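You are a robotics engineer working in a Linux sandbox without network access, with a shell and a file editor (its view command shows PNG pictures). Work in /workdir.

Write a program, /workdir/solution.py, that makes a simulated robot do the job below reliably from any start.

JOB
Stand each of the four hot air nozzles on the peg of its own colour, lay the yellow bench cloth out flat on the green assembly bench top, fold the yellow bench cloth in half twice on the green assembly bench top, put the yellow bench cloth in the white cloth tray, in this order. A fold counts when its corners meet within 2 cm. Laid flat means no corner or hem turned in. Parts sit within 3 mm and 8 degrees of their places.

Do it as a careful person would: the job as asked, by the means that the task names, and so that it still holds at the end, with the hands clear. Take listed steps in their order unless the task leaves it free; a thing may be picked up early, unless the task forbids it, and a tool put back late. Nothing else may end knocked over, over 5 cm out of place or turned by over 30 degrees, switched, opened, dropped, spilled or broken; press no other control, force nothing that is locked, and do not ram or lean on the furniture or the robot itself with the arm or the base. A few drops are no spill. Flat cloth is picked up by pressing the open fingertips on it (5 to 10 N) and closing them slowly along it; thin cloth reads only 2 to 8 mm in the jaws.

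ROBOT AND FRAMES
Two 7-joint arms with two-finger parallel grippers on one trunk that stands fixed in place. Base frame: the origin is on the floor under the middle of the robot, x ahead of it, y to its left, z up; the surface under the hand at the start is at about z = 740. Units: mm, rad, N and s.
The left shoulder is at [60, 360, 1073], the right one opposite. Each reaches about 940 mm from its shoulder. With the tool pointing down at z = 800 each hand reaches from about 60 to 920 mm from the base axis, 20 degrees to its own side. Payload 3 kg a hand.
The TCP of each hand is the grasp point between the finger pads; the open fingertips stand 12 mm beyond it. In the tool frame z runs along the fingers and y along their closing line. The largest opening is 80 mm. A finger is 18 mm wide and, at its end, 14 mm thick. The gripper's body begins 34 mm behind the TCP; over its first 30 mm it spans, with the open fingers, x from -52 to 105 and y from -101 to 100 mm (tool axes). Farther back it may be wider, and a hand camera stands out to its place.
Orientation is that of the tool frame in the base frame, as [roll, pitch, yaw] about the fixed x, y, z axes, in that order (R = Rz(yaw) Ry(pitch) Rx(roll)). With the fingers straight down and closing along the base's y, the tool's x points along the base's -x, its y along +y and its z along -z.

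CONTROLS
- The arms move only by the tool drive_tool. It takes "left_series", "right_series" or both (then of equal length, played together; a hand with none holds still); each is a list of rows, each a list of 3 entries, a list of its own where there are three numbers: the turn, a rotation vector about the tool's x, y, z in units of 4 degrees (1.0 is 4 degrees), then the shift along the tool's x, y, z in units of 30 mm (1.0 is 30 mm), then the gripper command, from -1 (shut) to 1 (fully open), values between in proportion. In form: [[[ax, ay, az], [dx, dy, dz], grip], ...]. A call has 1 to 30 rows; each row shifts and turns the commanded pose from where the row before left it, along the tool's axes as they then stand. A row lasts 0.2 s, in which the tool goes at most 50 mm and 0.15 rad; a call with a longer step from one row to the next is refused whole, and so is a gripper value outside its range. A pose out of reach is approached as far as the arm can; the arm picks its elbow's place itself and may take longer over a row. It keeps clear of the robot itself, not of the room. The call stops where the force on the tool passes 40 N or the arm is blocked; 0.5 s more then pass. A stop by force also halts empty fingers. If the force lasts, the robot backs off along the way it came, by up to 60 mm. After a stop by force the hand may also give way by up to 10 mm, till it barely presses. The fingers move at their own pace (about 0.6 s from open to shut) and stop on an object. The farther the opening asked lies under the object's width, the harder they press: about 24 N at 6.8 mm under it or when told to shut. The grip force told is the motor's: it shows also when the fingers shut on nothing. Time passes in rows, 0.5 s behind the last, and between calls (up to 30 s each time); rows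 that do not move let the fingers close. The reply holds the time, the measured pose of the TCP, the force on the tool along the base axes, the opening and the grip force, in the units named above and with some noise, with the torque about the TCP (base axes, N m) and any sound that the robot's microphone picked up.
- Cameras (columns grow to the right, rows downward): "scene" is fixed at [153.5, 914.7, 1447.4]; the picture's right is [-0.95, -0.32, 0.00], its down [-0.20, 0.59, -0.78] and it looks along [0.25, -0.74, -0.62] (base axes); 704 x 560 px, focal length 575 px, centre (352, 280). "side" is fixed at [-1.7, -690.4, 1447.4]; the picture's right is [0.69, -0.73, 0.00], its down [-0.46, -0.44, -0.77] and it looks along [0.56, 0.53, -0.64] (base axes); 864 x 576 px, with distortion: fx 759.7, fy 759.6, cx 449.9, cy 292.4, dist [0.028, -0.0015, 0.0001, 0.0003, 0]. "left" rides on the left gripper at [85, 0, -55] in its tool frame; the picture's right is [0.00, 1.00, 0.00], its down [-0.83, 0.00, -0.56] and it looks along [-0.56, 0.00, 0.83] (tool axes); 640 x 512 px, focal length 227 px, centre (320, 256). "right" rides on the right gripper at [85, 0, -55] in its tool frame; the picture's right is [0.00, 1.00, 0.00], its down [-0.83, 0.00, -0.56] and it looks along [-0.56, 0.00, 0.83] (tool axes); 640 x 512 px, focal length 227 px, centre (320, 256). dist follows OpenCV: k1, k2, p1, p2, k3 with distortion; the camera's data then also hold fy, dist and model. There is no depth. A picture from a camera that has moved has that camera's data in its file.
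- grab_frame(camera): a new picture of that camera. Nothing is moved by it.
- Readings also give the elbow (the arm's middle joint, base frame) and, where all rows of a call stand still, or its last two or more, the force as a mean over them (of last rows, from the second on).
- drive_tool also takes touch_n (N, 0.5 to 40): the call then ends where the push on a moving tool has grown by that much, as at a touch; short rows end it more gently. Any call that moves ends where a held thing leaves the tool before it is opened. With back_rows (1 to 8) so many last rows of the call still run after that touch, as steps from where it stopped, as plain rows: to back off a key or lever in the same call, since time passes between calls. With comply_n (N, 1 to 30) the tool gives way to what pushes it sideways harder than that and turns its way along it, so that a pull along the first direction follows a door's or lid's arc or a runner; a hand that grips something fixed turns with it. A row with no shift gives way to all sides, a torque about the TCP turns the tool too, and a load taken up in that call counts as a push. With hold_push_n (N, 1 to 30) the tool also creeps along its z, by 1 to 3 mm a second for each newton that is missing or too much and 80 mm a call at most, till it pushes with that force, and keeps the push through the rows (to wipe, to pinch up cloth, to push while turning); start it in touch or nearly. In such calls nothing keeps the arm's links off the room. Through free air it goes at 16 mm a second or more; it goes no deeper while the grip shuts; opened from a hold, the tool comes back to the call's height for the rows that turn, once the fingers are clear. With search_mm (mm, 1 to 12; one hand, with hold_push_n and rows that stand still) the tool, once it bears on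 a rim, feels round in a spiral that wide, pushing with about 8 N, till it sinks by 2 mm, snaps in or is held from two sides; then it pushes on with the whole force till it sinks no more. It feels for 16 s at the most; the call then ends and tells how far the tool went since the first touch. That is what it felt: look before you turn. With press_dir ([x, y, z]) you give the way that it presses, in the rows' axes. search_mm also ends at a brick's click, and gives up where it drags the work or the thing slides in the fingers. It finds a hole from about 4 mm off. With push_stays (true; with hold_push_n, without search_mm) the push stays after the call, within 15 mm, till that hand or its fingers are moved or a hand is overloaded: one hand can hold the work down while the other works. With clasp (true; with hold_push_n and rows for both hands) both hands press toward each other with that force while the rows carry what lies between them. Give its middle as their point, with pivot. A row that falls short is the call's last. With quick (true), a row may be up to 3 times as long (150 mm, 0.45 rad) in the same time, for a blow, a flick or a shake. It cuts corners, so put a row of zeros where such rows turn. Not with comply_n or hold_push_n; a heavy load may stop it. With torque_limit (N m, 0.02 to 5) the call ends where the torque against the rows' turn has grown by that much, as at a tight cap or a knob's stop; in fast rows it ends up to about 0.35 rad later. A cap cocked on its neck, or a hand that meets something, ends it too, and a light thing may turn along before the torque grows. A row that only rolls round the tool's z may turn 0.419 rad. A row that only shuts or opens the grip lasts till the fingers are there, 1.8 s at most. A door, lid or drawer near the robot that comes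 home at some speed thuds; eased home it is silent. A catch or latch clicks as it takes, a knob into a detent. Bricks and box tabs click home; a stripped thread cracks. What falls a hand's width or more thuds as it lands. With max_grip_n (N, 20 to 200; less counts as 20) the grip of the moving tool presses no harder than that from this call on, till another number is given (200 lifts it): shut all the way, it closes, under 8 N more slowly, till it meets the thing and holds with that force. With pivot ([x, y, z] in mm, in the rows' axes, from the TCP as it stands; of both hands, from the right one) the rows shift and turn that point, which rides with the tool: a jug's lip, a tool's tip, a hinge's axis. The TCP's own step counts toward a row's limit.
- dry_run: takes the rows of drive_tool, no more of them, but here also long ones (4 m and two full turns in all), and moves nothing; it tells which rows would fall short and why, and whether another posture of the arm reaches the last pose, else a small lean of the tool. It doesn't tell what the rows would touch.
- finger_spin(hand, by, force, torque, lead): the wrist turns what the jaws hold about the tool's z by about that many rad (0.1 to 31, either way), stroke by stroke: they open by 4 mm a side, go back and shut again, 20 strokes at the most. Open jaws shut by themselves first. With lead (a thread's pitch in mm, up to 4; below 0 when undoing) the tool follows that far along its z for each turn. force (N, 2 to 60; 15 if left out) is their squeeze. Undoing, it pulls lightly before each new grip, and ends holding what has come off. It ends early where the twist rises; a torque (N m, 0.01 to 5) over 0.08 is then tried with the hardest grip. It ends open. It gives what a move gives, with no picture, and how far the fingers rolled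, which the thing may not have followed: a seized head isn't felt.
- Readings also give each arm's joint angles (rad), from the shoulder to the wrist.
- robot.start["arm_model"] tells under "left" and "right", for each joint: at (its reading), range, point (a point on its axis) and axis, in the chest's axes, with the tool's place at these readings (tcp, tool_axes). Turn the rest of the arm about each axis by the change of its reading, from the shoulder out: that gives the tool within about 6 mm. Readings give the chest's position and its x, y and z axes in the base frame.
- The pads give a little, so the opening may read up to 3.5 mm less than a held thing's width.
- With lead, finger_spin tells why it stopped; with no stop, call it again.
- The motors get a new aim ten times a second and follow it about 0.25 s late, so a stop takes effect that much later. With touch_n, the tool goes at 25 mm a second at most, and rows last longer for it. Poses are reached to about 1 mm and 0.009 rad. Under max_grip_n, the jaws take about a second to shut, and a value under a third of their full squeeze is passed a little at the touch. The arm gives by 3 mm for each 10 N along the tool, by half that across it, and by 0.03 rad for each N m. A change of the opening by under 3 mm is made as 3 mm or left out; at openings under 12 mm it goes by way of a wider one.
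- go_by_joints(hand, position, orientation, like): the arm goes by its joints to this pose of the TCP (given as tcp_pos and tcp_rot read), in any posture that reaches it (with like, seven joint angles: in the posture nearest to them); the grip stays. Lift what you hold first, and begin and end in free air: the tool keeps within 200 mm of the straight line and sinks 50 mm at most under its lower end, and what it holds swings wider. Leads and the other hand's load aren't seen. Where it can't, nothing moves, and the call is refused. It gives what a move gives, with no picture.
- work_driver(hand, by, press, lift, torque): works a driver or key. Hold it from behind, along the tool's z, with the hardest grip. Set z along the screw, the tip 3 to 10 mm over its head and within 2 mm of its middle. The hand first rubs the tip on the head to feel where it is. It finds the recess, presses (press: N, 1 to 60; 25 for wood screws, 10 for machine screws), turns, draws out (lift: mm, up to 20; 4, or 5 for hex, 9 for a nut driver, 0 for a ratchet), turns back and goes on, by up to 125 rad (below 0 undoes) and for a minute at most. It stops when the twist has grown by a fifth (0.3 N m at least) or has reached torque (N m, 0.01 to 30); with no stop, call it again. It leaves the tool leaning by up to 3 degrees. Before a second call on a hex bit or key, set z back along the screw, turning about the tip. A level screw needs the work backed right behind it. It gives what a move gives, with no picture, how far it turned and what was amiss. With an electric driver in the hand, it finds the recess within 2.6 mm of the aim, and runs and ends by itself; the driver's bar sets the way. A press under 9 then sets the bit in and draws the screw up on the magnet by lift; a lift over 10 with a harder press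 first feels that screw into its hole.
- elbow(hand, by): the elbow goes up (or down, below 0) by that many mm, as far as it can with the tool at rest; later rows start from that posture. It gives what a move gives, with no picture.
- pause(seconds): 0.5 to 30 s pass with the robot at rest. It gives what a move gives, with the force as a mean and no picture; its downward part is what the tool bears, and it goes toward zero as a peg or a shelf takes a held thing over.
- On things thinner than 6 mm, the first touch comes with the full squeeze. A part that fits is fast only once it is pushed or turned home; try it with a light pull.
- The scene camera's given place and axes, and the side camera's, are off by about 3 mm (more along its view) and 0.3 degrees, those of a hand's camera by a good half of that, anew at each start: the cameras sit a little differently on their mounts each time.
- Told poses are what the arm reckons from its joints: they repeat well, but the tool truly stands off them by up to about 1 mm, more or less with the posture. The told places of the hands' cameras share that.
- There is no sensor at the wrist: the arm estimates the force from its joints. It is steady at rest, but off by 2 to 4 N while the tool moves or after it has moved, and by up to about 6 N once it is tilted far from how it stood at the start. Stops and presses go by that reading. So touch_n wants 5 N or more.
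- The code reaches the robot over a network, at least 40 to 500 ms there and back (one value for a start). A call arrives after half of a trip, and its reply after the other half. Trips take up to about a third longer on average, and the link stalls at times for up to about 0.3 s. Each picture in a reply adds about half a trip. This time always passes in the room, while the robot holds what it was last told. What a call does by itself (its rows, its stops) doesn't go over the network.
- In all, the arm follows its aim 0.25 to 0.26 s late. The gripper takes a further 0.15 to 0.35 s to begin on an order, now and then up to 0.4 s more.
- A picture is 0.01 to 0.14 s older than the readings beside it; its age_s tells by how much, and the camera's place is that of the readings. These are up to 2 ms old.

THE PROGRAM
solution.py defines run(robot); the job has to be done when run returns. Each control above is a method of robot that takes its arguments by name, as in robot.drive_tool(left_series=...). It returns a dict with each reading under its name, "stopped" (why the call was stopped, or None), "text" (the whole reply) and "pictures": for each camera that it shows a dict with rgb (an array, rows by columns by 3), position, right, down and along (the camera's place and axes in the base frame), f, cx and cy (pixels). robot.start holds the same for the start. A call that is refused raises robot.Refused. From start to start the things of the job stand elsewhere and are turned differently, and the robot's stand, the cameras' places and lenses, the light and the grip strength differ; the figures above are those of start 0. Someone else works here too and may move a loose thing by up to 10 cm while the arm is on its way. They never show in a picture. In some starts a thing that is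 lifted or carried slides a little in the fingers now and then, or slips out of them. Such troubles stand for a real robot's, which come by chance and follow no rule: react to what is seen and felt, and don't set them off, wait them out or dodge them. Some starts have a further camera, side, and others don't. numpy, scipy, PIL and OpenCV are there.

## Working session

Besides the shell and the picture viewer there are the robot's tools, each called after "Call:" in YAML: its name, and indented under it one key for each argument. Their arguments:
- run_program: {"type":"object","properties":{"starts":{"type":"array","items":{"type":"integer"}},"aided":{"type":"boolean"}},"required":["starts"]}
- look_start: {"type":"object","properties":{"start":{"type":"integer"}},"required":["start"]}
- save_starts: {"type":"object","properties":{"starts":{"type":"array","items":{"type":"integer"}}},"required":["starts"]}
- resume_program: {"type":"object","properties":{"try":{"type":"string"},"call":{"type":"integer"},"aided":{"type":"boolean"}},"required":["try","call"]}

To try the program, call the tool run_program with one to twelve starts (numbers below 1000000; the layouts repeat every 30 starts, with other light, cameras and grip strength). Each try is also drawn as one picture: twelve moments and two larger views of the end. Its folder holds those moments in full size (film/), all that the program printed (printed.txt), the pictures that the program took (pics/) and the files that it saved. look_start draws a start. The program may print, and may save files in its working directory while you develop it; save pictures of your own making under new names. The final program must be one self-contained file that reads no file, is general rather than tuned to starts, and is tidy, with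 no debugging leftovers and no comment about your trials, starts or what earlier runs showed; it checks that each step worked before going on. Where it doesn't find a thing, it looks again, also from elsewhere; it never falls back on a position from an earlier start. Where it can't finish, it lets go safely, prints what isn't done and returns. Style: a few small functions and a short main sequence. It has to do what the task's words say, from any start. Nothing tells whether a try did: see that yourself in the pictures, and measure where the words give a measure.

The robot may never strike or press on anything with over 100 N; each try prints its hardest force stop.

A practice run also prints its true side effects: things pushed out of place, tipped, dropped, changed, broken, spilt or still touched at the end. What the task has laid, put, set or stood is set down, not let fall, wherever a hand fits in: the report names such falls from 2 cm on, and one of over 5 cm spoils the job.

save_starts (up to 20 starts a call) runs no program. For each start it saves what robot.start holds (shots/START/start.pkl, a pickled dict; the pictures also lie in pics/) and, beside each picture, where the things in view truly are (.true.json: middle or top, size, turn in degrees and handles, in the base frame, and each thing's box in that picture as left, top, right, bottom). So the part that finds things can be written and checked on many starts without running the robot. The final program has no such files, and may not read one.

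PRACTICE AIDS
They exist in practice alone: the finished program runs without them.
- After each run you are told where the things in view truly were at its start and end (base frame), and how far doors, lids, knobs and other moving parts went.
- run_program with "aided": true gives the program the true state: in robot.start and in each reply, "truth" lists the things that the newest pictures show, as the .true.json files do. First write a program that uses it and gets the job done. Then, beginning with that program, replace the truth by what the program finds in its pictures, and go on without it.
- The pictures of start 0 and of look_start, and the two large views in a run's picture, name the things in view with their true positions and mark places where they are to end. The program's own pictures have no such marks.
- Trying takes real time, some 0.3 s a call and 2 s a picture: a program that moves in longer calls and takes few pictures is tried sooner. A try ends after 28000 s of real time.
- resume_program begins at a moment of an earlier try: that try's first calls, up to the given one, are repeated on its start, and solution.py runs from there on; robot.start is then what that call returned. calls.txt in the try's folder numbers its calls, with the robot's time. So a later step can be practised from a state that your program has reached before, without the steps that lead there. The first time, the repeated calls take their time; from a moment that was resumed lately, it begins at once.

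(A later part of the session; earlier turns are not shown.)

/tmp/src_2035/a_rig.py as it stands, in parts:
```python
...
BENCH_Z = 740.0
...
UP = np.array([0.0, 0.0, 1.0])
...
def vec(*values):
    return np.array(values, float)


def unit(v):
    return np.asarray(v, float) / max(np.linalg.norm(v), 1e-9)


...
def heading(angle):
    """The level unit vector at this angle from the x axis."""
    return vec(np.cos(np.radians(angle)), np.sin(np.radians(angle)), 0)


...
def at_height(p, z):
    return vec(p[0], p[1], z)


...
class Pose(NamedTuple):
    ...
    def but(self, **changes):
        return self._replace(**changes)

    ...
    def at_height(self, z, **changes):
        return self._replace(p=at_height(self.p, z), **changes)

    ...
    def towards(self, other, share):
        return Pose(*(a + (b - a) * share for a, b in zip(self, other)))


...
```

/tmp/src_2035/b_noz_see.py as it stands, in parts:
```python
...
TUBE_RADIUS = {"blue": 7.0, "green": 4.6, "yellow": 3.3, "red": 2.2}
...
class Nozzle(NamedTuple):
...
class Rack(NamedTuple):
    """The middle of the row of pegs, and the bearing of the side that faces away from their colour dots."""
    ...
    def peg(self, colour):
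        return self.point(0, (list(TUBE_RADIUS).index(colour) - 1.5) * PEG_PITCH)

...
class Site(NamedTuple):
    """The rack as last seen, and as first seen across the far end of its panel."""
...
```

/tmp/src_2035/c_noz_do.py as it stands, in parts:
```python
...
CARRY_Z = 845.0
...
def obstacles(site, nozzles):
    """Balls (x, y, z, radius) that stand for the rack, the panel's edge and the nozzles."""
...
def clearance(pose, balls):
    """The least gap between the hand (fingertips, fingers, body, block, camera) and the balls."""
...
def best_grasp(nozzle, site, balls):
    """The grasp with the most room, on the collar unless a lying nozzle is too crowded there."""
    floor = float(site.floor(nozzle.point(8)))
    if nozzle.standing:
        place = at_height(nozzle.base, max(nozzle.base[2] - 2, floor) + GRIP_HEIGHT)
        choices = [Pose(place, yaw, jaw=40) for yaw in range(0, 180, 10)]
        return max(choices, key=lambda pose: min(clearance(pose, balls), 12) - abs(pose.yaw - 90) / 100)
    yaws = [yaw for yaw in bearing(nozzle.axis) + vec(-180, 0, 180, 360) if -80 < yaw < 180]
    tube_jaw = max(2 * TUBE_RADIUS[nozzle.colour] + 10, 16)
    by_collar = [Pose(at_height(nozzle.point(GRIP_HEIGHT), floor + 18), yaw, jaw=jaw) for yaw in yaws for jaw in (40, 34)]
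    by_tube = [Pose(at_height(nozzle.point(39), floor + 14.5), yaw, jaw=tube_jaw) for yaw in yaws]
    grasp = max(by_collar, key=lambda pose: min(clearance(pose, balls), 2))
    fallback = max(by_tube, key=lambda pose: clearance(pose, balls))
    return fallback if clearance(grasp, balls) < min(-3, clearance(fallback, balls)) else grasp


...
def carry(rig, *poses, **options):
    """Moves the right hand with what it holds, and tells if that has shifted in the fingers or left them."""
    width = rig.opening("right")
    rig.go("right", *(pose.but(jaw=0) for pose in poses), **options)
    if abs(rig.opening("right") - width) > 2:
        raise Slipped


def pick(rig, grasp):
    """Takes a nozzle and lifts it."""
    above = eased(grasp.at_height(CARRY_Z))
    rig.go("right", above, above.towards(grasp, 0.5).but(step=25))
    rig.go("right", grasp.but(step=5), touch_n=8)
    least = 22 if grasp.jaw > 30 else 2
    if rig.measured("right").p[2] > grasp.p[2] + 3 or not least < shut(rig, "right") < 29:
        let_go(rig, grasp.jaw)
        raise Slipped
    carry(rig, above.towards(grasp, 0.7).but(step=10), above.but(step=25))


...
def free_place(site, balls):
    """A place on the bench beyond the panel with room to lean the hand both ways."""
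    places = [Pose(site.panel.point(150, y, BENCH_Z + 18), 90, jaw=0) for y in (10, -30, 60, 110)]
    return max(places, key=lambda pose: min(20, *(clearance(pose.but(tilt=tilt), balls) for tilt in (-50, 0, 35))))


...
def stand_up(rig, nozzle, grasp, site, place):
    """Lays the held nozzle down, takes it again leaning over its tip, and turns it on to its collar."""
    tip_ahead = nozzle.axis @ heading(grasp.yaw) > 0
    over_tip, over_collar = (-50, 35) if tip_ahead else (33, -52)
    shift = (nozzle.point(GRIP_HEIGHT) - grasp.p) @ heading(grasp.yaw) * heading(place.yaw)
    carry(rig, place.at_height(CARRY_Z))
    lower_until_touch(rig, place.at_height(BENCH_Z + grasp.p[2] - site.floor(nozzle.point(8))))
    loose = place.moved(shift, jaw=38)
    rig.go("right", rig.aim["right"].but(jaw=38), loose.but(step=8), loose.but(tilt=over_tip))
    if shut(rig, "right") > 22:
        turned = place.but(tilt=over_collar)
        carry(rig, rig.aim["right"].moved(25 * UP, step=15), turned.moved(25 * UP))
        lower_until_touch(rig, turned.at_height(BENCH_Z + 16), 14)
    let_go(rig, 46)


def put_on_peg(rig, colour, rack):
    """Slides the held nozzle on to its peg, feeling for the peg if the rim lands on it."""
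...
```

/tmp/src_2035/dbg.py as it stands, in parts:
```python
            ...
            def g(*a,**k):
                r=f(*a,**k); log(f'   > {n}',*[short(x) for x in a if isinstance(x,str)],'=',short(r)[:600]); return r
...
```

View /workdir/runs/146_start43/film.png

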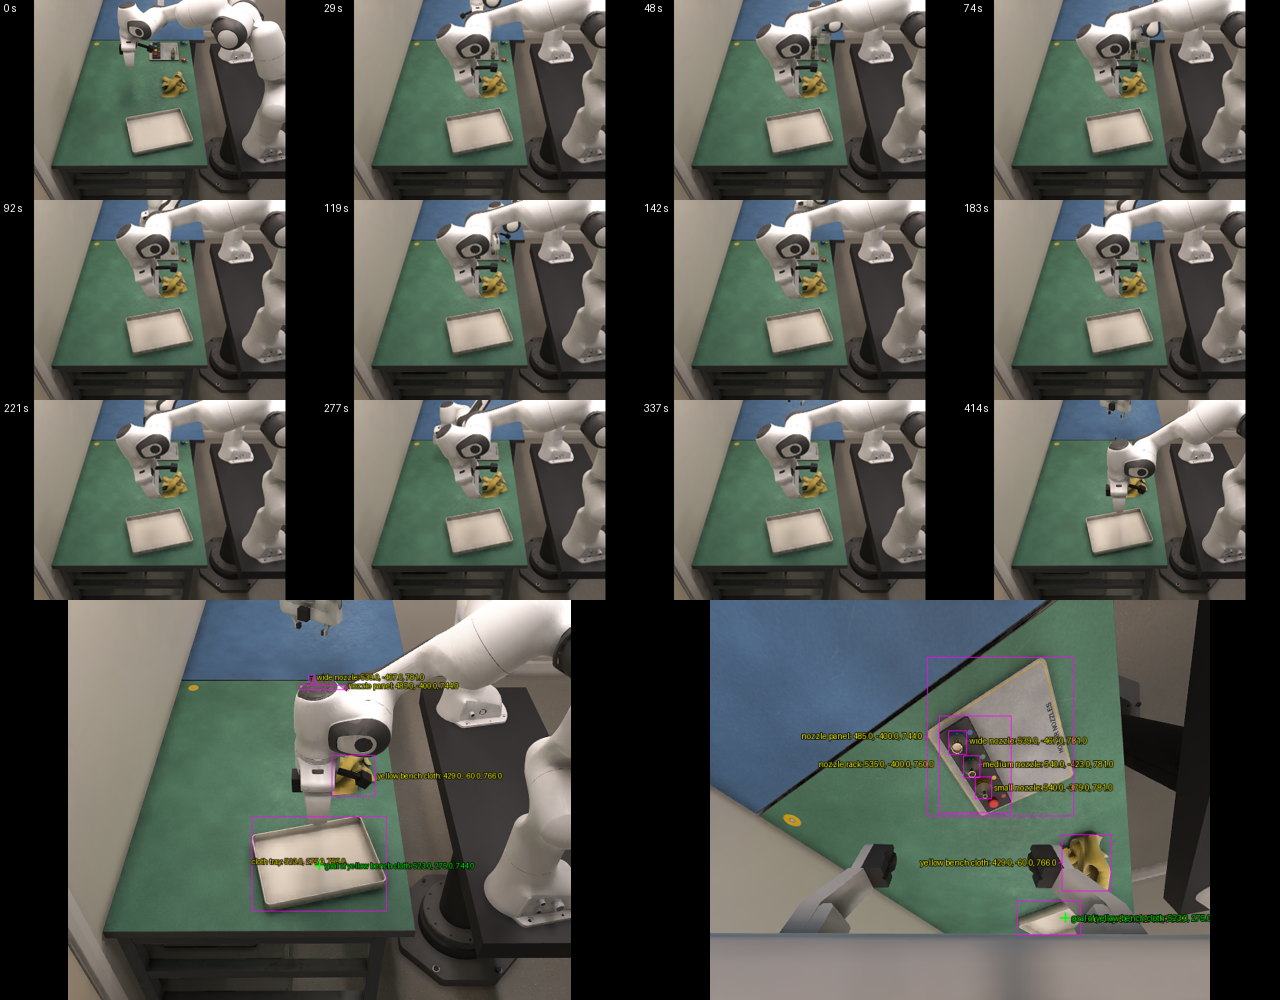

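```bash
cd /workdir && python3 cs.py '146_start62' | cut -c1-1500 | tail -40; cat src/d_cloth_see.py
```

```text
== 146_start62
 rack_nozzles put_cloth_away lane (373.0,-61.3,Tray(612.9,289.3,-5.3))
#121 [181,170,-68] mid [586,-81] A23842 None diagonal r3.3 r l3.3 l215 r2.9 r375 short_hem r2.9 spread:180
#169 [372,242,-88] mid [516,-81] A73600 None s:26
#175 [389,206,89] mid [499,-81] A65356 L [372,321] W [173,172] []   None diagonal l5.2 l r2.9** r345 F#200 l2.7 l409 short_hem r2.4 spread:180
#220 [388,282,6] mid [575,-73] A82487 None s:26
#227 [419,270,3] mid [567,-75] A86397 None larm SLIP#228[hover<approach<pinch<pinch<lay_flat]
#235 [419,270,4] mid [566,-75] A86391 None r2.2 l3.0 spread:90
#248 [428,272,1] mid [592,-70] A110169 blunt 4/0/10/-5 flaw 41/38/9/16 None s:26 s:26 s:26
#256 [419,303,0.6] mid [592,-56] A122295 blunt 5/2/10/0 flaw 17/5/14/18 L [406,405] W [293,286] [0]   None s:18
#263 [421,304,0.7] mid [592,-56] A122839 blunt 6/2/0/0 flaw 7/5/15/9 L [415,406] W [294,291] [0]   None smooth
#269 [421,303,-1] mid [630,-68] A124874 blunt 5/2/-2/4 flaw 4/7/5/6 L [415,414] W [290,295] [0] FLAT  None fold_once r2.9 l2.9
#280 [304,214,30] mid [578,-77] A63768 L [295,299] W [205,208] [1]   None fold_again l4.0 r4.6 tow l4.0 r4.6 n10
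#296 [224,161,-54] mid [592,-83] A34450 L [216,209] W [138,145] []   None diagonal r7.0* r larm SLIP#311[hover<approach<pinch<pinch<take_tip<take_tip<take_diagonal<lay_flat] larm
#319 [191,163,-63] mid [612,-44] A24308 None diagonal l2.9 l r3.4 r221 larm SLIP#342[hover<approach<pinch<pinch<take_tip<take_tip<take_diagonal<lay_flat] larm
#350 [291,194,18] mid [571,-49] A40959 None diagonal r3.8 r l3.3 l276 r2.9 r382 short_hem r2.4 spread:180
#395 [383,298,2] mid [594,-81] A107022 blunt -4/2/3/12 flaw 20/11/72/41 None s:26 s:26
#406 [425,296,4] mid [584,-78] A111293 blunt 5/-11/4/12 flaw 21/53/15/42 None s:26 s:26 s:26 s:26 s:18
#422 [418,299,5] mid [583,-91] A107751 blunt 1/24/4/5 flaw 10/116/38/9 None withdraw
   [3690] #424 t=1168.4 dri


# ---------------------------------------------------------------- finding the cloth and the tray

CLOTH_LONG, CLOTH_SHORT = 420.0, 300.0
TRAY_LONG, TRAY_SHORT, TRAY_RIM_Z = 285.0, 215.0, 770.0
MAP_ORIGIN = vec(200, -450, BENCH_Z + 2)
MAP = MAP_ORIGIN + np.moveaxis(np.indices((850, 1100, 1))[..., 0], 0, -1)


class Box(NamedTuple):
    long: float
    short: float
    turn: float


class Patch:
    """The cloth as it shows on the bench: its cells and its outline, both a millimetre apart."""

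    def __init__(self, mask):
        columns, rows = cv2.findContours(mask.astype(np.uint8), cv2.RETR_EXTERNAL, cv2.CHAIN_APPROX_NONE)[0][0][:, 0].T
        outline = ndimage.gaussian_filter1d(MAP[rows, columns], 1.5, axis=0, mode="wrap")
        run = np.cumsum(np.linalg.norm(outline - np.roll(outline, 1, 0), axis=1))
        self.outline = outline[np.searchsorted(run, np.arange(run[-1]))]
        self.cells = MAP[mask]
        self.middle = self.cells.mean(0)
        self.share = len(self.cells) / (CLOTH_LONG * CLOTH_SHORT)

    @cached_property
    def box(self):
        """The smallest rectangle round the cloth, with the bearing of its long side."""
        _, (first, second), turn = cv2.minAreaRect(self.outline[:, :2].astype(np.float32))
        return Box(max(first, second), min(first, second), wrap(turn + 90 * (second > first), 0, 180))

    def extreme(self, direction):
        reach = self.outline @ direction
        return self.outline[reach > reach.max() - 1].mean(0)

    @cached_property
    def quad(self):
        """The outermost places towards the box's four corners, as [near, far] by [right, left]."""
        return vec(*([self.extreme(heading(self.box.turn + angle)) for angle in end] for end in ((-135, 135), (-45, 45))))

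    def bluntness(self, corner):
        """How far a corner lies inside the point where the two sides next to it would meet."""
        ways = [way * np.sign((corner - self.middle) @ way) for way in (heading(self.box.turn), heading(self.box.turn + 90))]
        reaches = [(self.edge(corner - 55 * one - 55 * other, one) - corner) @ one for one, other in (ways, ways[::-1])]
        return sum(reaches) / np.sqrt(2)

    def edge(self, start, direction):
        """Where a line from inside leaves the cloth."""
        offsets = self.outline - start
        ahead = offsets[(np.abs(np.cross(offsets, direction)[:, 2]) < 12) & (offsets @ direction > 0)] @ direction
        return start + ahead.sum() / max(len(ahead), 1) * direction

    def sharpest(self, index):
        """The index of the outline's most pointed place near this one."""
        before, here, after = (self.outline.take(index + np.arange(-12, 13) + shift, 0, mode="wrap") for shift in (-25, 0, 25))
        return (index - 12 + np.linalg.norm(before + after - 2 * here, axis=1).argmax()) % len(self.outline)

    def legs(self, index):
        """The ways that the outline takes from its point of this index, forwards and backwards."""
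        return [unit(np.subtract(*self.outline.take(index + way * np.array([50, 8]), 0, mode="wrap"))) for way in (1, -1)]

    def sides(self):
        """Each side's flaw as a straight, whole hem, its bearing from the middle, and its ends for the right and left hand."""
        (near_right, near_left), (far_right, far_left) = self.quad
        for direction, right, left in ((0, far_right, far_left), (180, near_right, near_left),
                                       (90, near_left, far_left), (-90, far_right, near_right)):
            gaps = np.linalg.norm(np.linspace(right, left, 20)[:, None] - self.outline, axis=-1).min(1)
            whole = CLOTH_LONG if direction % 180 else CLOTH_SHORT
            out = heading(self.box.turn + direction)
            ends = [end + 0.7 * np.clip(self.bluntness(end) - 3, 0, 20) * out for end in (right, left)]
            yield gaps.max() + abs(length(left - right) - (whole - 5)), direction, *ends

    def flaps(self):
        """Where something may be turned in: the edge, the way out there and the flap's depth."""
        for turn, whole, count in ((self.box.turn, CLOTH_LONG, 2), (self.box.turn + 90, CLOTH_SHORT, 3)):
            way, offsets = heading(turn), self.cells @ heading(turn + 90)
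            for offset in np.linspace(offsets.min() + 32, offsets.max() - 32, count):
                strip = self.cells[np.abs(offsets - offset) < 1]
                first, last = strip[np.argsort(strip @ way)[[0, -1]]]
                if length(last - first) < whole - 15:
                    yield from ((first, -way, 26), (last, way, 26))
        yield from self.ears()

    def ears(self):
        for corner, angle in zip(self.quad.reshape(4, 3), (-135, 135, -45, 45)):
            if 7 < self.bluntness(corner) < 50:
                yield corner, heading(self.box.turn + angle), max(self.bluntness(corner), 18)

    def is_flat(self):
        taut = self.box.long > CLOTH_LONG - 2 and all(flaw < 13 for flaw, *_ in self.sides())
        return taut and self.is_folded(0) and not any(self.flaps())

    def is_folded(self, folds):
        """Whether the outline is that of the cloth lying flat after so many folds, with nothing turned in or astray."""
        long, short = (CLOTH_LONG, CLOTH_SHORT, CLOTH_LONG / 2, CLOTH_SHORT / 2)[folds:folds + 2]
        lengths = np.linalg.norm(self.quad[1] - self.quad[0], axis=-1)
        widths = np.linalg.norm(self.quad[:, 1] - self.quad[:, 0], axis=-1)
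        full = lengths.min() > long - 15 and widths.min() > short - 15 and self.share > 0.965 / 2 ** folds
        return full and self.box.long < long + 18 and self.box.short < short + (15, 13, 10)[folds]


def cloth_patch(view):
    """The largest patch of cloth in the view, or None."""
    mask = view.sample(view.cloth.astype(np.float32), MAP) > 0.5
    count, labels, stats, _ = cv2.connectedComponentsWithStats(mask.astype(np.uint8))
    areas = stats[1:, cv2.CC_STAT_AREA]
    return Patch(labels == 1 + areas.argmax()) if count > 1 and areas.max() > 3000 else None


class Tray(NamedTuple):
    """The tray's middle and the bearing of its long side."""
    x: float
    y: float
    turn: float

    def point(self, x, y, z):
        return vec(self.x, self.y, z) + x * heading(self.turn) + y * heading(self.turn + 90)

    def holds(self, patch):
        """Whether the cloth lies inside the rim and still has the size that two folds gave it."""
        offsets = (patch.outline - self.point(0, 0, 0)) @ vec(heading(self.turn), heading(self.turn + 90)).T
        inside = (np.abs(offsets) < (TRAY_LONG / 2 + 4, TRAY_SHORT / 2 + 4)).all()
        return inside and patch.share > 0.235 and patch.box.long < CLOTH_LONG / 2 + 20 and patch.box.short < CLOTH_SHORT / 2 + 16

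    def rim(self, margin=0.0):
        """Places all round the rim, so far outside it."""
        corners = vec([1, 1], [1, -1], [-1, -1], [-1, 1], [1, 1]) * (TRAY_LONG / 2 + margin, TRAY_SHORT / 2 + margin)
        local = np.concatenate([np.linspace(a, b, 24, endpoint=False) for a, b in zip(corners, corners[1:])])
        return vec(self.x, self.y, TRAY_RIM_Z) + local @ vec(heading(self.turn), heading(self.turn + 90))


def fit_tray(view):
    """The tray, if the view shows a white rim of its size with darker or coloured things outside."""
    red, green, blue = np.moveaxis(view.logs, -1, 0)
    level = np.median(red[view.bench]) if view.bench.any() else np.inf
    white = np.clip(np.minimum.reduce([red - level - 0.35, red - green + 0.13, blue - green + 0.35]) / 0.1, -1, 1)

    def score(guesses, margins=(4, 12)):
        rims = vec(*([Tray(*guess).rim(sign * margin) for sign in (-1, 1) for margin in margins] for guess in guesses))
        inside, outside = np.split(view.sample(white, rims), 2, axis=1)
        return (inside - outside).mean((1, 2)) / 2

    _, _, stats, middles = cv2.connectedComponentsWithStats((white > 0).astype(np.uint8))
    places = view.on_level(middles[1:][stats[1:, cv2.CC_STAT_AREA] > 3000], TRAY_RIM_Z)
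    guesses = [(x + dx, y + dy, turn) for x, y, _ in places for dx, dy in product((-30, 0, 30), repeat=2) for turn in range(-90, 90, 15)]
    if not guesses:
        return None
    rough, _ = climb(lambda g: score(g, (8, 20, 35)), vec(*guesses), vec(20, 20, 8), -np.inf, np.inf)
    best, match = climb(score, rough[None], vec(8, 8, 3), -np.inf, np.inf)
    return Tray(best[0], best[1], wrap(best[2], 0, 180)) if match > 0.55 else None
```

```bash
cd /workdir; for n in 200 228 311 342; do echo "--- $n"; grep -n -B7 -A3 "\] #$n t=" runs/146_start62/log.txt | cut -c1-330; done
```

```text
--- 200
267-[1504] #193 t=464.1 drive  |r [522.3, -55.6, 1156.2] F[-2.9, -0.4, -0.2] o2.7 q[0.0, -0.0, 0.5, 1.9, 0.0, 1.3, -1.9] 
268-[1523] #194 t=467.2 drive  |r [822.3, -290.9, 898.7] F[-2.0, -0.2, 1.0] o2.7 q[-0.1, 0.9, 0.3, 1.1, -0.3, 1.1, -2.2] 
269-[1535] #195 t=470.6 drive  |l [541.7, -40.3, 1040.8] F[-1.0, 2.3, 0.9] o80.0 q[0.1, 0.4, 0.7, 1.7, -0.4, 1.3, -0.6] 
270-[1544] #196 t=472.7 go_by  |l [542.2, -41.8, 1040.4] F[-0.5, 0.9, -0.8] o80.0 q[0.7, 0.3, -0.0, 1.7, -0.1, 1.2, -0.8] 
271-[1546] #197 pic left
272-[1555] #198 t=475.7 drive  |l [492.6, -49.5, 780.2] F[-0.1, 1.0, 0.3] o43.9 q[0.9, 0.6, -0.1, 2.0, 0.1, 0.5, 0.1] 
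273-[1560] #199 t=477.3 drive  |l [491.8, -49.9, 760.1] F[-2.0, 0.4, -1.2] o43.9 q[0.9, 0.7, -0.1, 2.0, 0.1, 0.5, 0.1] 
274:[1568] #200 t=479.3 drive FORCE-STOP row 5 ( |l [492.8, -50.8, 752.4] F[-1.5, 1.8, -0.2] o2.7 q[0.8, 0.7, -0.1, 2.0, 0.1, 0.5, 0.1] 
275-   NOTE l2.7
276-[1575] #201 t=480.6 drive  |l [492.4, -50.9, 779.7] F[-1.7, -0.7, -0.3] o2.5 q[0.9, 0.6, -0.1, 2.0, 0.1, 0.5, 0.1] 
277-   NOTE l409
--- 228
303-[1748] #222 t=532.6 go_by  |l [470.5, 520.1, 1000.0] F[-1.3, 0.3, -0.9] o80.0 q[-0.3, -0.2, -0.1, 2.5, -0.0, 0.8, -1.9] 
304-[1751] #223 t=535.5 drive  |r [470.3, -171.7, 778.3] F[0.6, 0.1, 0.9] o0.0 q[0.1, 0.4, 0.2, 2.5, -0.4, 0.3, -0.1] 
305-[1764] #224 t=540.5 drive  |r [375.5, -184.8, 855.8] F[-0.9, 0.8, 1.0] o0.0 q[-0.0, -0.1, 0.6, 2.8, 0.1, 0.4, -0.4] 
306-[1768] #225 t=543.8 drive  |r [470.7, -520.9, 999.2] F[-1.6, -1.3, 0.2] o80.0 q[-0.2, -0.2, -0.1, 2.5, -0.0, 0.8, -1.9] 
307-[1772] #226 t=547.4 drive  |l [583.7, -60.3, 1100.0] F[-2.1, 0.6, -0.5] o80.0 q[0.3, 0.5, 0.5, 1.4, -0.3, 1.5, -0.7] 
308-[1773] #227 pic left
309-   SEE box [419.5, 270.4, 3.4] mid [567.1, -75.7] area 86397 blunt 3/-8/4/24 flaw 117/58/98/18 L [415.6, 333.4] W [248.6, 182.5] []   None
310:[1781] #228 t=552.7 drive  |l [435.8, -143.8, 913.8] F[0.0, 0.7, 0.4] o48.0 q[1.2, 0.5, -0.3, 1.9, 0.2, 0.9, 0.5] |r [704.7, -201.0, 881.2] F[-2.3, -1.2, -0.3] o48.0 q[0.1, 0.6, 0.2, 1.8, -0.1, 0.8, -0.1] {'left hand out of reach, approached as far as the arm can': 'row 11 (row 11: the arm would meet the other arm; short by 
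311-SLIPPED hover:948 < approach:965 < pinch:976 < pinch:1421 < lay_flat:1179
312-[1784] #229 t=555.4 drive  |l [435.8, -143.4, 1013.4] F[-2.5, 0.7, 0.4] o40.0 q[1.4, 0.3, -0.5, 1.8, 0.2, 1.0, 0.5] 
313-[1787] #230 t=559.2 drive  |l [470.9, 519.9, 998.2] F[-0.4, 0.3, -0.2] o80.0 q[0.9, -0.6, -1.2, 2.5, -0.7, 1.0, -1.4] 
--- 311
412-[2434] #304 t=786.5 drive  |r [822.0, -291.1, 900.4] F[-1.7, -0.3, 0.3] o7.0 q[-0.0, 0.9, 0.2, 1.1, -0.2, 1.1, -2.3] 
413-[2447] #305 t=790.0 drive  |l [540.8, -41.1, 1040.5] F[-2.8, 0.7, 0.0] o80.0 q[0.5, 0.3, 0.2, 1.7, -0.2, 1.2, -0.8] 
414-[2449] #306 pic left
415-[2465] #307 t=794.1 drive  |l [469.9, 521.0, 998.4] F[-1.7, 0.2, -1.0] o80.0 q[0.0, -0.2, -0.4, 2.5, -0.1, 0.8, -1.9] 
416-[2494] #308 t=800.3 drive  |r [682.2, -181.0, 850.0] F[-1.7, -1.6, -1.2] o7.0 q[0.0, 0.6, 0.3, 1.8, -0.2, 0.7, -2.0] 
417-[2514] #309 t=803.4 drive  |l [474.3, 11.4, 1040.4] F[-2.0, 1.5, -0.8] o80.0 q[0.4, 0.1, 0.3, 2.1, -0.1, 1.1, -0.8] 
418-[2516] #310 pic left
419:[2541] #311 t=807.7 drive  |l [550.1, -45.3, 882.5] F[-2.4, 1.0, 0.4] o43.9 q[1.3, 0.7, -0.7, 1.8, 0.6, 0.9, -0.6] {'left hand out of reach, approached as far as the arm can': 'row 6 (row 6: the arm would meet the other arm; short by 37.0 mm and 0.122 rad)'}
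420-SLIPPED hover:948 < approach:965 < pinch:976 < pinch:1421 < take_tip:1053 < take_tip:1404 < take_diagonal:1078 < lay_flat:1183
421-[2557] #312 t=809.9 drive  |l [550.3, -45.4, 943.2] F[-1.2, 1.9, 0.2] o40.0 q[1.4, 0.5, -0.8, 1.8, 0.5, 1.0, -0.5] {'left hand out of reach, approached as far as the arm can': 'row 6 (row 6: the arm would meet the other arm; short by 9.0 mm and 0.0 rad)'}
422-[2589] #313 t=813.9 drive  |l [471.6, 520.5, 1000.0] F[-1.3, 1.7, 0.3] o80.0 q[0.9, -0.6, -1.2, 2.5, -0.7, 1.0, -1.4] 
--- 342
450-[2904] #335 t=889.1 drive  |l [471.0, 520.6, 1001.3] F[0.5, 0.7, -1.1] o79.6 q[-2.0, 1.2, 1.9, 2.4, -1.1, 1.5, -1.1] 
451-[2925] #336 t=894.1 go_by  |l [469.8, 519.6, 999.9] F[-2.5, 0.4, -0.3] o79.6 q[-0.3, -0.2, -0.1, 2.5, -0.0, 0.8, -1.9] 
452-[2963] #337 t=900.9 drive  |r [448.1, 4.4, 1209.3] F[-1.0, -0.9, 1.9] o3.3 q[0.5, -0.1, 0.3, 1.8, 0.0, 1.4, -1.7] 
453-[2984] #338 t=904.7 drive  |r [821.5, -291.9, 900.2] F[-1.5, 0.3, 1.9] o3.3 q[0.1, 0.9, 0.0, 1.1, -0.0, 1.1, -2.3] 
454-[2998] #339 t=908.2 drive  |l [542.3, -41.6, 1039.5] F[-2.0, 0.8, 1.6] o79.6 q[0.3, 0.4, 0.5, 1.7, -0.3, 1.2, -0.7] 
455-[3005] #340 t=910.1 go_by  |l [542.7, -41.1, 1039.8] F[-1.7, 0.9, -0.9] o79.6 q[0.7, 0.3, -0.0, 1.7, -0.1, 1.2, -0.8] 
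456-[3006] #341 pic left
457:[3025] #342 t=915.4 drive  |l [611.1, -160.6, 891.7] F[-1.0, 0.7, 0.7] o47.7 q[1.1, 1.0, -0.6, 1.2, 0.6, 1.2, 0.7] {'left hand out of reach, approached as far as the arm can': 'row 15 (row 15: the arm would meet the other arm; short by 14.0 mm and 0.122 rad)'}
458-SLIPPED hover:948 < approach:965 < pinch:976 < pinch:1421 < take_tip:1053 < take_tip:1404 < take_diagonal:1078 < lay_flat:1183
459-[3031] #343 t=917.2 drive  |l [610.9, -161.2, 898.7] F[-1.9, -0.6, 0.7] o39.8 q[1.1, 1.0, -0.6, 1.2, 0.6, 1.2, 0.7] {'left hand out of reach, approached as far as the arm can': 'row 3 (row 3: the arm would meet the other arm; short by 7.0 mm and 0.0 rad)'}
460-[3049] #344 t=921.9 drive  |l [469.8, 520.7, 997.5] F[-2.5, 0.3, -1.2] o77.7 q[0.8, -0.6, -1.2, 2.5, -0.6, 1.0, -1.5] 
```

```bash
cd /workdir && cat src/x7.py | head -80; cat src/dbg.py | head -80; cat mk6.sh
```

```text
import sys
def announce(*names):
    for n in names:
        def wrapf(f,n=n):
            def g(*a,**k):
                log(f"STEP {n} t={SPY.last['t']} #{SPY.n}",*[short(x) for x in a if isinstance(x,(str,int,float))]); return f(*a,**k)
            return g
        globals()[n]=wrapf(globals()[n])
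def meet():
    t=SPY.truth.get('yellow bench cloth')
    if not t or 'own_corners' not in t: return ''
    c=np.array(t['own_corners']); d=np.linalg.norm(c[:,None]-c,axis=-1)[np.triu_indices(4,1)]
    return 'meet '+str(np.sort(d).round().astype(int).tolist())
_fc,_pd=find_cloth,put_down
def find_cloth(rig,lane):
    SPY.cloth_on=True; SPY.noz_on=False
    p=_fc(rig,lane)
    log('   SEE box',short(np.array(p.box)),'mid',short(p.middle[:2]),'area',len(p.cells),'blunt','/'.join(str(round(p.bluntness(c))) for c in p.quad.reshape(4,3)),'flaw','/'.join(str(round(s[0])) for s in p.sides()),'L',short(np.linalg.norm(p.quad[1]-p.quad[0],axis=-1)),'W',short(np.linalg.norm(p.quad[:,1]-p.quad[:,0],axis=-1)),[i for i in range(3) if p.is_folded(i)],'FLAT'*int(p.is_flat()),meet(),SPY.truth.get('yellow bench cloth',{}).get('lies_open'))
    if SPY.last['t']>CAP: raise Trouble('cap')
    return p
def put_down(*a):
    if sys.exc_info()[0]: log('SLIPPED',where())
    return _pd(*a)
trace('find_rack','find_nozzle','look_closely','best_grasp','lower_until_touch','put_aside')
announce('rack_nozzles','put_cloth_away','take_diagonal','take_short_hem','spread','sweep_open','smooth','fold_once','fold_again','stow','withdraw')
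_fl=find_lane
def find_lane(rig,site):
    l=_fl(rig,site); log('   NOTE lane',short(l[:3])); return l
_tt=take_tip
def take_tip(rig,*a):
    h=_tt(rig,*a); log('   NOTE',h[0]+str(round(hand_line(rig)[1]) if rig.holds(OTHER[h]) else '')); return h
_pi=pinch
def pinch(rig,grips,*a):
    try: _pi(rig,grips,*a)
    finally: log('   NOTE','p'+'+'.join(f"{g.pose.jaw:.0f}:{rig.opening(h):.0f}" for h,g in grips.items()))
CAP=9999; NOZ=True
_rn=rack_nozzles
def rack_nozzles(rig,site): return _rn(rig,site) if NOZ else site
final_run=run
def run(robot):
    spy=Spy(robot); spy.noz_on=True
    try: final_run(spy)
    except Exception: log(traceback.format_exc()); print(traceback.format_exc()[-400:])


# ---- development only
import time, pickle, json, traceback
T0=time.time(); LOG=open('log.txt','w'); SPY=None
def log(*a): print(*a,file=LOG,flush=True)
def why(t):
    if not t: return ''
    for k,v in (('changed by as much','TOUCH'),('left the tool','LEFT-TOOL'),('passed its limit','FORCE-STOP'),('it sank','SANK')):
        if k in t: return v+t[10:18]
    return t[:120]
def short(x):
    if isinstance(x,np.ndarray): return str(np.round(x,2 if abs(x).max()<1.01 else 1).tolist()) if x.size<=24 else f'arr{x.shape}'
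    if isinstance(x,(float,np.floating)): return f'{x:.1f}'
    if isinstance(x,dict): return '{'+', '.join(f'{k}:{short(v)}' for k,v in x.items())+'}'
    if isinstance(x,(list,tuple)): return (type(x).__name__ if hasattr(x,'_fields') else '')+'('+', '.join(map(short,x))+')'
    if isinstance(x,(str,int,bool,np.bool_,np.integer,type(None))): return str(x)
    return type(x).__name__
def trace(*names):
    for n in names:
        def wrapf(f,n=n):
            def g(*a,**k):
                r=f(*a,**k); log(f'   > {n}',*[short(x) for x in a if isinstance(x,str)],'=',short(r)[:600]); return r
            return g
        globals()[n]=wrapf(globals()[n])
def where(): return ' < '.join(f'{f.name}:{f.lineno}' for f in traceback.extract_tb(__import__('sys').exc_info()[2])[::-1] if f.name not in('g','run'))
class Spy:
    cloth_on=False; noz_on=False
    def __init__(s,robot):
        global SPY; SPY=s
        s.r=robot; s.Refused=robot.Refused; s.start=robot.start; s.truth={}; s.n=0
        if 'left_tcp_pos' not in s.start: s.start=robot.pause(seconds=0.5)
        s.last=s.start; s.note(robot.start)
    def note(s,rep):
        for t in rep.get('truth') or []: s.truth[t['name']]=t
    def __getattr__(s,name):
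        f=getattr(s.r,name)
        def call(**kw):
            rep=f(**kw); s.n+=1; s.note(rep)
            if name=='grab_frame':
                tr=rep.get('truth') or []
                log(f"[{time.time()-T0:4.0f}] #{s.n} pic {kw['camera']}",*[f"cloth {np.array(t['own_corners']).astype(int).tolist()} {t['lies_open']}" for t in tr if 'own_corners' in t and s.cloth_on],*[f"{t['name'][:3]} {np.array(t['centre']).astype(int).tolist()} t{t['tilt']}" for t in tr if t['name'].endswith('nozzle') and s.noz_on])
                if tr: json.dump(tr,open(f'truth_{s.n:03d}.json','w'))
            elif name=='dry_run':
                if 'every row is in reach' not in rep: log(f"#{s.n} dry:",rep['text'][:200].replace('\n',' '))
            else:
                s.last=rep
                hands=[h for h in HANDS if h+'_series' in kw or kw.get('hand')==h] or HANDS
                ex={k:v for k,v in rep.items() if k not in('stopped','text','t','truth','pictures','stops so far') and not k.startswith(('stopped in','left_','right_','chest','left joints','right joints'))}
                log(f"[{time.time()-T0:4.0f}] #{s.n} t={rep['t']} {name[:5]} {why(rep.get('stopped'))}",*[f"|{h[0]} {rep[h+'_tcp_pos']} F{rep[h+'_force']} o{rep[h+'_opening']} q{np.round(rep[h+'_joint angles'],1).tolist()}" for h in hands],ex or '')
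            return rep
        return call
#!/bin/sh
# mk6.sh "x7 x14 x15" "extra"
cd /workdir; cat src/[a-h]_*.py src/dbg.py > solution.py; for x in $1; do cat src/$x.py >> solution.py; done; printf "%b\n" "$2" >> solution.py; python3 -m py_compile solution.py; date
```

```bash
cd /workdir && cp -r src /tmp/src_2142 && python3 - <<'E'
p='src/c_noz_do.py'; s=open(p).read()
s=s.replace('''def pick(rig, grasp):
    """Takes a nozzle and lifts it."""
''','''def passing_height(start, end, balls):
    """The least height at which a held nozzle passes over everything on the way between two poses."""
    gaps = np.linalg.norm(np.linspace(start.p, end.p, 30)[:, None, :2] - balls[:, :2], axis=-1).min(0)
    return balls[gaps < 60, 2:].sum(1).max(initial=BENCH_Z + 14) + 36


def pick(rig, grasp, z):
    """Takes a nozzle and lifts it to this height."""
''')
s=s.replace("carry(rig, above.towards(grasp, 0.7).but(step=10), above.but(step=25))","carry(rig, above.towards(grasp, 0.7).but(step=10), above.at_height(z, step=25))")
s=s.replace("    carry(rig, place.at_height(CARRY_Z))\n","    carry(rig, place.at_height(rig.aim[\"right\"].p[2], step=25))\n")
s=s.replace('''            pick(rig, grasp)
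            if nozzle.standing:
                put_on_peg(rig, nozzle.colour, site.rack)
            else:
                stand_up''','''            if nozzle.standing:
                pick(rig, grasp, CARRY_Z)
                put_on_peg(rig, nozzle.colour, site.rack)
            else:
                pick(rig, grasp, passing_height(grasp, place, balls))
                stand_up''')
open(p,'w').write(s)
E
diff /tmp/src_2142/c_noz_do.py src/c_noz_do.py; cat src/[a-h]_*.py > /tmp/sol_clean.py; cd /tmp && python3 - <<'E'
import sol_clean as S, numpy as np
from sol_clean import *
r=Rack(539.7,-400.2,0); site=Site(r,r)
noz=[Nozzle('blue',vec(368,-487,755),vec(-.98,-.12,-.18)),Nozzle('green',vec(540,-423,761),UP),Nozzle('yellow',vec(540,-378,761),UP),Nozzle('red',vec(374,-299,752.5),vec(-.94,.34,-.09))]
for n in (noz[0],noz[3]):
    balls=obstacles(site,[o for o in noz if o is not n]); g=best_grasp(n,site,balls); pl=free_place(site,balls); z=passing_height(g,pl,balls)
    print(n.colour,g.p,pl.p,z,min(clearance(g.towards(pl,s).at_height(z).but(jaw=25),balls) for s in np.linspace(0,1,40)))
rng=np.random.default_rng(0); worst=[]
for k in range(300):
    ns=[]
    for c in TUBE_RADIUS:
        if rng.random()<.5: ns.append(Nozzle(c,r.peg(c),UP))
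        else: ns.append(Nozzle(c,vec(rng.uniform(350,490),rng.uniform(-500,-290),760),unit(heading(rng.uniform(0,360))-.15*UP)))
    ly=[n for n in ns if not n.standing]
    if not ly: continue
    n=ly[0]; balls=obstacles(site,[o for o in ns if o is not n]); g=best_grasp(n,site,balls); pl=free_place(site,balls); z=passing_height(g,pl,balls)
    worst.append((min(clearance(g.towards(pl,s).at_height(z).but(jaw=25),balls) for s in np.linspace(0,1,40)),z))
w=np.array(worst); print(w[:,0].min(),np.percentile(w[:,1],[0,25,50,75,100]))
E
```

```text
73,74c73,80
< def pick(rig, grasp):
<     """Takes a nozzle and lifts it."""
---
> def passing_height(start, end, balls):
>     """The least height at which a held nozzle passes over everything on the way between two poses."""
>     gaps = np.linalg.norm(np.linspace(start.p, end.p, 30)[:, None, :2] - balls[:, :2], axis=-1).min(0)
>     return balls[gaps < 60, 2:].sum(1).max(initial=BENCH_Z + 14) + 36
> 
> 
> def pick(rig, grasp, z):
>     """Takes a nozzle and lifts it to this height."""
82c88
<     carry(rig, above.towards(grasp, 0.7).but(step=10), above.but(step=25))
---
>     carry(rig, above.towards(grasp, 0.7).but(step=10), above.at_height(z, step=25))
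118c124
<     carry(rig, place.at_height(CARRY_Z))
---
>     carry(rig, place.at_height(rig.aim["right"].p[2], step=25))
162d167
<             pick(rig, grasp)
163a169
>                 pick(rig, grasp, CARRY_Z)
165a172
>                 pick(rig, grasp, passing_height(grasp, place, balls))
blue [ 353.3 -488.8  758. ] [ 689.7 -290.2  758. ] 841.0 24.695346846806025
red [ 359.9 -293.9  758. ] [ 689.7 -290.2  758. ] 796.0 24.0
15.769811054996214 [796.         809.81327638 840.         840.         840.        ]
```

```bash
cd /workdir && python3 cs.py '146*' | cut -c1-260 | head -40; python3 cs.py '143*' | cut -c1-260
```

```text
== 146_start38
 rack_nozzles put_cloth_away lane (371.0,17.4,Tray(578.4,372.5,18.7))
#146 [208,174,-49] mid [536,-5] A22759 None diagonal l2.2* l r2.1 r370 short_hem l2.8 spread:180
#178 [387,301,-9] mid [586,11] A106893 blunt -17/4/3/3 flaw 6/35/39/69 None s:26 s:26
#186 [417,301,-9] mid [573,14] A113828 blunt -17/4/4/3 flaw 7/68/10/19 None s:26 s:26 s:26 s:26
#198 [416,301,-8] mid [572,12] A115078 blunt 4/4/4/3 flaw 7/31/10/71 None r2.8 l3.0 spread:-90
#210 [425,272,-1] mid [593,23] A112181 blunt 0/3/-1/2 flaw 34/32/4/6 None s:26 s:26 s:26
#220 [419,301,-0.7] mid [594,6] A123740 blunt 3/3/2/2 flaw 6/7/5/11 L [408,415] W [291,292] [0] FLAT  None fold_once r2.8 l2.9
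#232 [302,213,30] mid [573,8] A63111 L [297,296] W [200,207] [1]   None fold_again l3.4 tow l3.3 r4.6 n8
#246 [215,155,-57] mid [578,-3] A32747 L [208,208] W [147,147] [2]   None stow l4.2
#258 [214,154,20] mid [577,377] A32122 L [207,205] W [147,150] [2]   None lane (371.0,17.7,Tray(578.4,372.9,18.6)) rack_nozzles withdraw
   [1592] #268 t=595.3 driv
== 146_start43
 rack_nozzles lost#23 lost#60 lost#98 withdraw
   [ 592] #175 t=414.1 driv
== 146_start47
 rack_nozzles put_cloth_away lane (373.0,41.0,Tray(578.7,400.7,-8.6))
#123 [212,145,-67] mid [533,49] A20231 None diagonal l4.9 l r2.7 r303 l2.9 l362 short_hem l2.3 spread:180
#166 [388,302,-10] mid [582,13] A108156 blunt 7/3/3/4 flaw 9/33/47/78 None s:26 s:26
#175 [417,301,-11] mid [561,14] A118619 blunt -4/4/4/5 flaw 11/25/18/25 None s:26 s:26 s:26 s:26
#188 [424,302,-11] mid [557,15] A121672 blunt 9/3/3/5 flaw 11/20/11/35 L [384,407] W [295,291] []   None r3.0 l2.9 spread:-90
#200 [424,273,-0.9] mid [592,47] A112027 blunt 0/2/2/2 flaw 34/31/6/7 None s:26 s:26 s:26
#211 [418,304,-1] mid [592,31] A123504 blunt 3/2/4/2 flaw 6/4/7/20 L [401,415] W [293,295] []   None smooth
#216 [422,305,0.7] mid [629,46] A124948 blunt 4/2/4/-1 flaw 4/6/4/9 L [412,417] W [292,296] [0] FLAT  None fold_once r2.9 l2.3
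#228 [305,214,31] mid [581,26] A64234 L [297,301] W [206,209] [1]   None fold_again l4.0 r4.3 tow l3.8 r4.2 n10
#244 [216,155,-62] mid [579,22] A32973 L [208,207] W [148,147] [2]   None stow l4.5
#256 [212,154,-10] mid [573,401] A32168 L [208,205] W [147,147] [2]   None lane (372.0,40.7,Tray(578.8,400.2,-8.7)) rack_nozzles withdraw
   [1785] #266 t=653.4 driv
== 146_start62
 rack_nozzles put_cloth_away lane (373.0,-61.3,Tray(612.9,289.3,-5.3))
#121 [181,170,-68] mid [586,-81] A23842 None diagonal r3.3 r l3.3 l215 r2.9 r375 short_hem r2.9 spread:180
#169 [372,242,-88] mid [516,-81] A73600 None s:26
#175 [389,206,89] mid [499,-81] A65356 L [372,321] W [173,172] []   None diagonal l5.2 l r2.9** r345 F#200 l2.7 l409 short_hem r2.4 spread:180
#220 [388,282,6] mid [575,-73] A82487 None s:26
#227 [419,270,3] mid [567,-75] A86397 None larm SLIP#228[hover<approach<pinch<pinch<lay_flat]
#235 [419,270,4] mid [566,-75] A86391 None r2.2 l3.0 spread:90
#248 [428,272,1] mid [592,-70] A110169 blunt 4/0/10/-5 flaw 41/38/9/16 None s:26 s:26 s:26
#256 [419,303,0.6] mid [592,-56] A122295 blunt 5/2/10/0 flaw 17/5/14/18 L [406,405] W [293,286] [0]   None s:18
#263 [421,304,0.7] mid [592,-56] A122839 blunt 6/2/0/0 flaw 7/5/15/9 L [415,406] W [294,291] [0]   None smooth
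#269 [421,303,-1] mid [630,-68] A124874 blunt 5/2/-2/4 flaw 4/7/5/6 L [415,414] W [290,295] [0] FLAT  None fold_once r2.9 l2.9
== 143_start1
 rack_nozzles put_cloth_away lane (372.0,34.2,Tray(618.5,376.1,-3.4))
#149 [195,153,-68] mid [527,50] A23909 0.18 diagonal r4.8 r l2.4 l220 r2.4 r402 short_hem l3.3 spread:180
#197 [394,280,0.0] mid [596,39] A97836 0.78 s:26
#201 [417,278,-1] mid [585,40] A103615 blunt -23/5/15/4 flaw 44/51/16/50 0.82 r2.4 l2.7 spread:-90
#213 [428,273,-1] mid [590,42] A111576 blunt -1/5/-3/24 flaw 52/35/31/8 0.89 s:26 s:26 s:26
#223 [422,303,-0.5] mid [589,27] A123907 blunt -1/5/2/24 flaw 28/5/33/6 L [413,390] W [296,288] []  meet [269,295,384,408,460,510] 0.98 s:23
#227 [422,304,-0.2] mid [590,27] A124430 blunt -1/5/2/8 flaw 12/5/10/9 L [411,414] W [296,286] [0]  meet [286,295,404,408,487,510] 0.99 r3.0 F#231 l0.9* spread:0
#240 [393,205,10] mid [531,-75] A50272 0.39 s:26
#246 [389,213,7] mid [543,-60] A50241 0.39 diagonal r3.3 r l3.0 l342 r9.9* r331 short_hem l3.0 spread:180
#291 [380,255,-7] mid [566,19] A76015 0.59 s:26
#295 [384,248,-9] mid [563,19] A77193 0.6 r3.0 l2.4 spread:-90
#307 [409,268,-0.0] mid [607,53] A93133 0.74 s:26
#313 [397,303,-2] mid [600,34] A108188 blunt -1/9/11/2 flaw 48/25/55/49 0.85 r2.4 l2.7 spread:0
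#325 [391,297,-6] mid [592,55] A111806 blunt 2/5/3/14 flaw 14/18/72/33 0.89 s:26 s:26
#334 [423,298,-6] mid [610,54] A122441 blunt 1/6/8/11 flaw 22/19/21/8 L [410,404] W [284,281] []  meet [283,283,405,410,494,499] 0.98 s:26 s:18 s:26 s:18
#346 [423,301,-6] mid [621,58] A123849 blunt 1/2/6/15 flaw 18/11/17/5 L [412,410] W [287,285] []  meet [285,286,410,412,496,504] 0.99 r2.7** l2.4 spread:90
#361 [422,273,1] mid [599,27] A112017 blunt 2/3/13/-2 flaw 42/35/5/14 0.9 withdraw
   [3189] #363 t=973.3 driv
== 143_start11
 rack_nozzles put_cloth_away lane (350,-66.7,Tray(534.8,281.6,7.7))
#98 [209,160,-89] mid [518,24] A21502 0.16 diagonal l2.0 l r2.7 r375 short_hem r4.8 spread:180
#129 [382,270,-74] mid [503,-74] A78449 0.61 s:26
#135 [389,266,-81] mid [499,-75] A78529 0.61 diagonal l5.3 l r3.2 r330 l6.0 l381 short_hem r2.7 spread:180
#179 [382,252,3] mid [528,-67] A62663 L [385,352] W [235,70] []  meet [171,202,233,290,356,358] 0.5 s:26
#187 [404,252,-5] mid [518,-71] A65918 L [417,354] W [238,69] []  meet [173,204,233,332,354,411] 0.52 diagonal r4.1 r l3.1 l369 short_hem r3.1 spread:180
#221 [405,262,5] mid [546,-76] A80881 0.64 s:26
#230 [424,245,4] mid [530,-78] A87260 0.69 r2.4 l2.9 spread:90
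#242 [424,274,0.6] mid [572,-81] A110503 blunt 5/-2/4/-1 flaw 32/33/13/8 0.87 s:26 s:26 s:26
#250 [421,305,0.3] mid [571,-66] A123249 blunt 3/1/2/1 flaw 5/5/19/8 L [417,404] W [296,295] []  meet [293,294,403,415,502,505] 0.97 smooth
#255 [422,303,0.5] mid [599,-66] A125277 blunt 4/2/-1/4 flaw 3/5/10/7 L [416,417] W [293,293] [0] FLAT meet [291,292,415,416,504,511] 0.98 fold_once r3.1 l2.7
#266 [308,215,30] mid [555,-82] A64311 L [303,298] W [208,204] [1]  meet [8,9,289,295,296,302] 0.51 fold_again f1[[154,-96,3],[147,-100,3],[-142,-98,1],[-148,-100,7]] l3.4* tow l3.2 r2.9 got[[137,-95,3],[127,-98,3],[-128,-100,1],[-129,-102,9]]
#282 [235,209,-59] mid [567,-76] A38006 0.3 diagonal r3.7 r l3.7 l352 short_hem r2.7 spread:180 lost#307 SLIP#307[hold<carry_line<spread<lay_flat]
#316 [187,165,-83] mid [542,-60] A25187 0.19 diagonal l7.1* l SLIP#331[trail<take_diagonal<lay_flat]
#338 [166,159,31] mid [512,-73] A21158 0.16 diagonal r3.7 r larm SLIP#352[hover<approach<pinch<pinch<take_tip<take_tip<take_diagonal<lay_flat] larm
#359 [176,129,24] mid [528,-49] A17028 0.13 withdraw
   [3486] #361 t=968.2 driv
== 143_start14
 rack_nozzles put_cloth_away lane (372.0,77.3,Tray(607.1,440.8,-18.4))
#147 [184,164,23] mid [620,104] A21980 0.17 diagonal F#150 l2.0 l r3.0 r361 short_hem l3.3 spread:180
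#178 [409,296,-8] mid [599,67] A100211 blunt -24/3/4/3 flaw 15/84/37/54 0.8 s:26
#182 [410,296,-8] mid [599,67] A100214 blunt -24/2/3/3 flaw 15/86/37/51 0.8 r6.3* l2.5 spread:-90
#195 [410,275,0.8] mid [590,87] A104182 blunt -4/7/-2/2 flaw 30/77/41/29 0.83 s:26 s:26 s:26
#205 [408,305,3] mid [587,64] A115566 blunt -1/7/-1/2 flaw 5/44/42/37 0.92 s:26 s:26 s:26 s:26
#218 [416,301,2] mid [581,70] A117482 blunt 0/0/-1/1 flaw 3/35/20/27 0.93 smooth
#223 [417,305,3] mid [607,70] A120994 blunt 0/4/3/-1 flaw 2/6/10/27 0.96 r2.9 l4.2 spread:-180
#235 [394,302,-0.5] mid [603,72] A117356 blunt 2/1/2/7 flaw 9/3/37/28 0.94 s:26 s:26
#243 [423,301,-0.9] mid [588,73] A125914 blunt 5/3/2/7 flaw 7/7/7/8 L [416,413] W [290,293] [0] FLAT meet [288,293,415,416,503,511] 1.0 fold_once r3.0 l3.0
#255 [307,215,30] mid [572,62] A64468 L [304,302] W [209,203] [1]  meet [6,8,288,292,296,300] 0.51 fold_again f1[[143,-101,3],[151,-99,2],[-146,-98,8],[-149,-102,11]] l3.6 tow l3.5 r2.8 got[[125,-100,3],[134,-99,2],[-126,-100,9],[-128,-102,11]]
#270 [249,225,-59] mid [580,70] A41140 0.32 diagonal r2.9 r l2.6* l336 r3.1 r345 short_hem l3.0 spread:180 lost#310 SLIP#311[hold<carry_line<spread<lay_flat]
#318 [421,148,-10] mid [646,196] A45119 0.36 diagonal l7.6* l r3.9 r355 short_hem l3.0 spread:180
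#352 [427,254,13] mid [556,94] A69010 L [404,361] W [255,41] []  meet [230,230,258,284,344,435] 0.55 s:26
#356 [427,258,13] mid [555,94] A69514 L [405,362] W [260,40] []  meet [228,230,262,290,347,434] 0.55 diagonal r2.8 r l2.9 l379 short_hem l2.8 spread:180
#389 [391,303,-3] mid [585,92] A106998 blunt -6/2/-2/2 flaw 6/20/37/93 0.85 withdraw
   [3341] #391 t=1001.3 dri
== 143_start5
 rack_nozzles lost#120 lost#180 put_cloth_away lane (375.0,41.1,Tray(644.3,396.8,-6.9))
#237 [185,176,17] mid [510,68] A22861 0.18 diagonal l2.5 l r2.9 r342 l3.1 l378 short_hem l2.5** spread:180
#282 [393,262,-1] mid [596,44] A88549 0.72 s:26
#286 [393,262,-1] mid [596,44] A88885 0.72 r3.1 l2.7 spread:-90
#298 [395,270,-1] mid [609,55] A92828 0.75 s:26
#304 [395,270,-1] mid [610,53] A94547 0.77 r4.8 l2.5** spread:-180
#318 [393,258,-3] mid [610,30] A96161 0.78 s:26
#322 [392,258,-3] mid [608,30] A96232 0.77 r2.3 l2.5 spread:-90
#334 [382,274,-2] mid [607,43] A97138 0.79 s:26
#340 [384,308,1] mid [601,16] A109173 blunt -4/17/1/3 flaw 7/13/73/56 0.88 r2.5 l2.9 spread:-180
#352 [388,303,-0.2] mid [603,40] A113551 blunt 0/0/-1/9 flaw 9/6/43/38 0.91 s:26 s:26
#361 [417,301,-0.5] mid [588,40] A122382 blunt 3/2/-1/9 flaw 8/11/14/7 L [412,409] W [286,290] [0]  meet [289,292,411,417,505,506] 0.99 s:18
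#365 [418,302,-0.5] mid [589,40] A122750 blunt 3/1/-1/5 flaw 3/11/8/7 L [411,411] W [287,295] [0]  meet [292,295,411,417,506,508] 0.99 smooth
#370 [418,298,0.6] mid [618,40] A122887 blunt 3/1/2/4 flaw 6/7/8/6 L [412,410] W [290,291] [0] FLAT meet [295,295,415,417,509,511] 1.0 fold_once r2.7 l2.3
#381 [301,212,29] mid [576,31] A62860 L [297,296] W [204,200] [1]  meet [4,6,292,293,298,299] 0.51 fold_again f1[[146,-99,2],[152,-97,1],[-146,-94,8],[-147,-97,11]] l2.3 tow l2.3 r4.2 got[[125,-97,2],[131,-95,1],[-127,-97,8],[-125,-96,11]]
#396 [214,153,-59] mid [604,32] A32051 L [208,202] W [143,147] [2]  meet [5,8,13,17,20,23] 0.26 withdraw
   [2846] #398 t=956.8 driv
```

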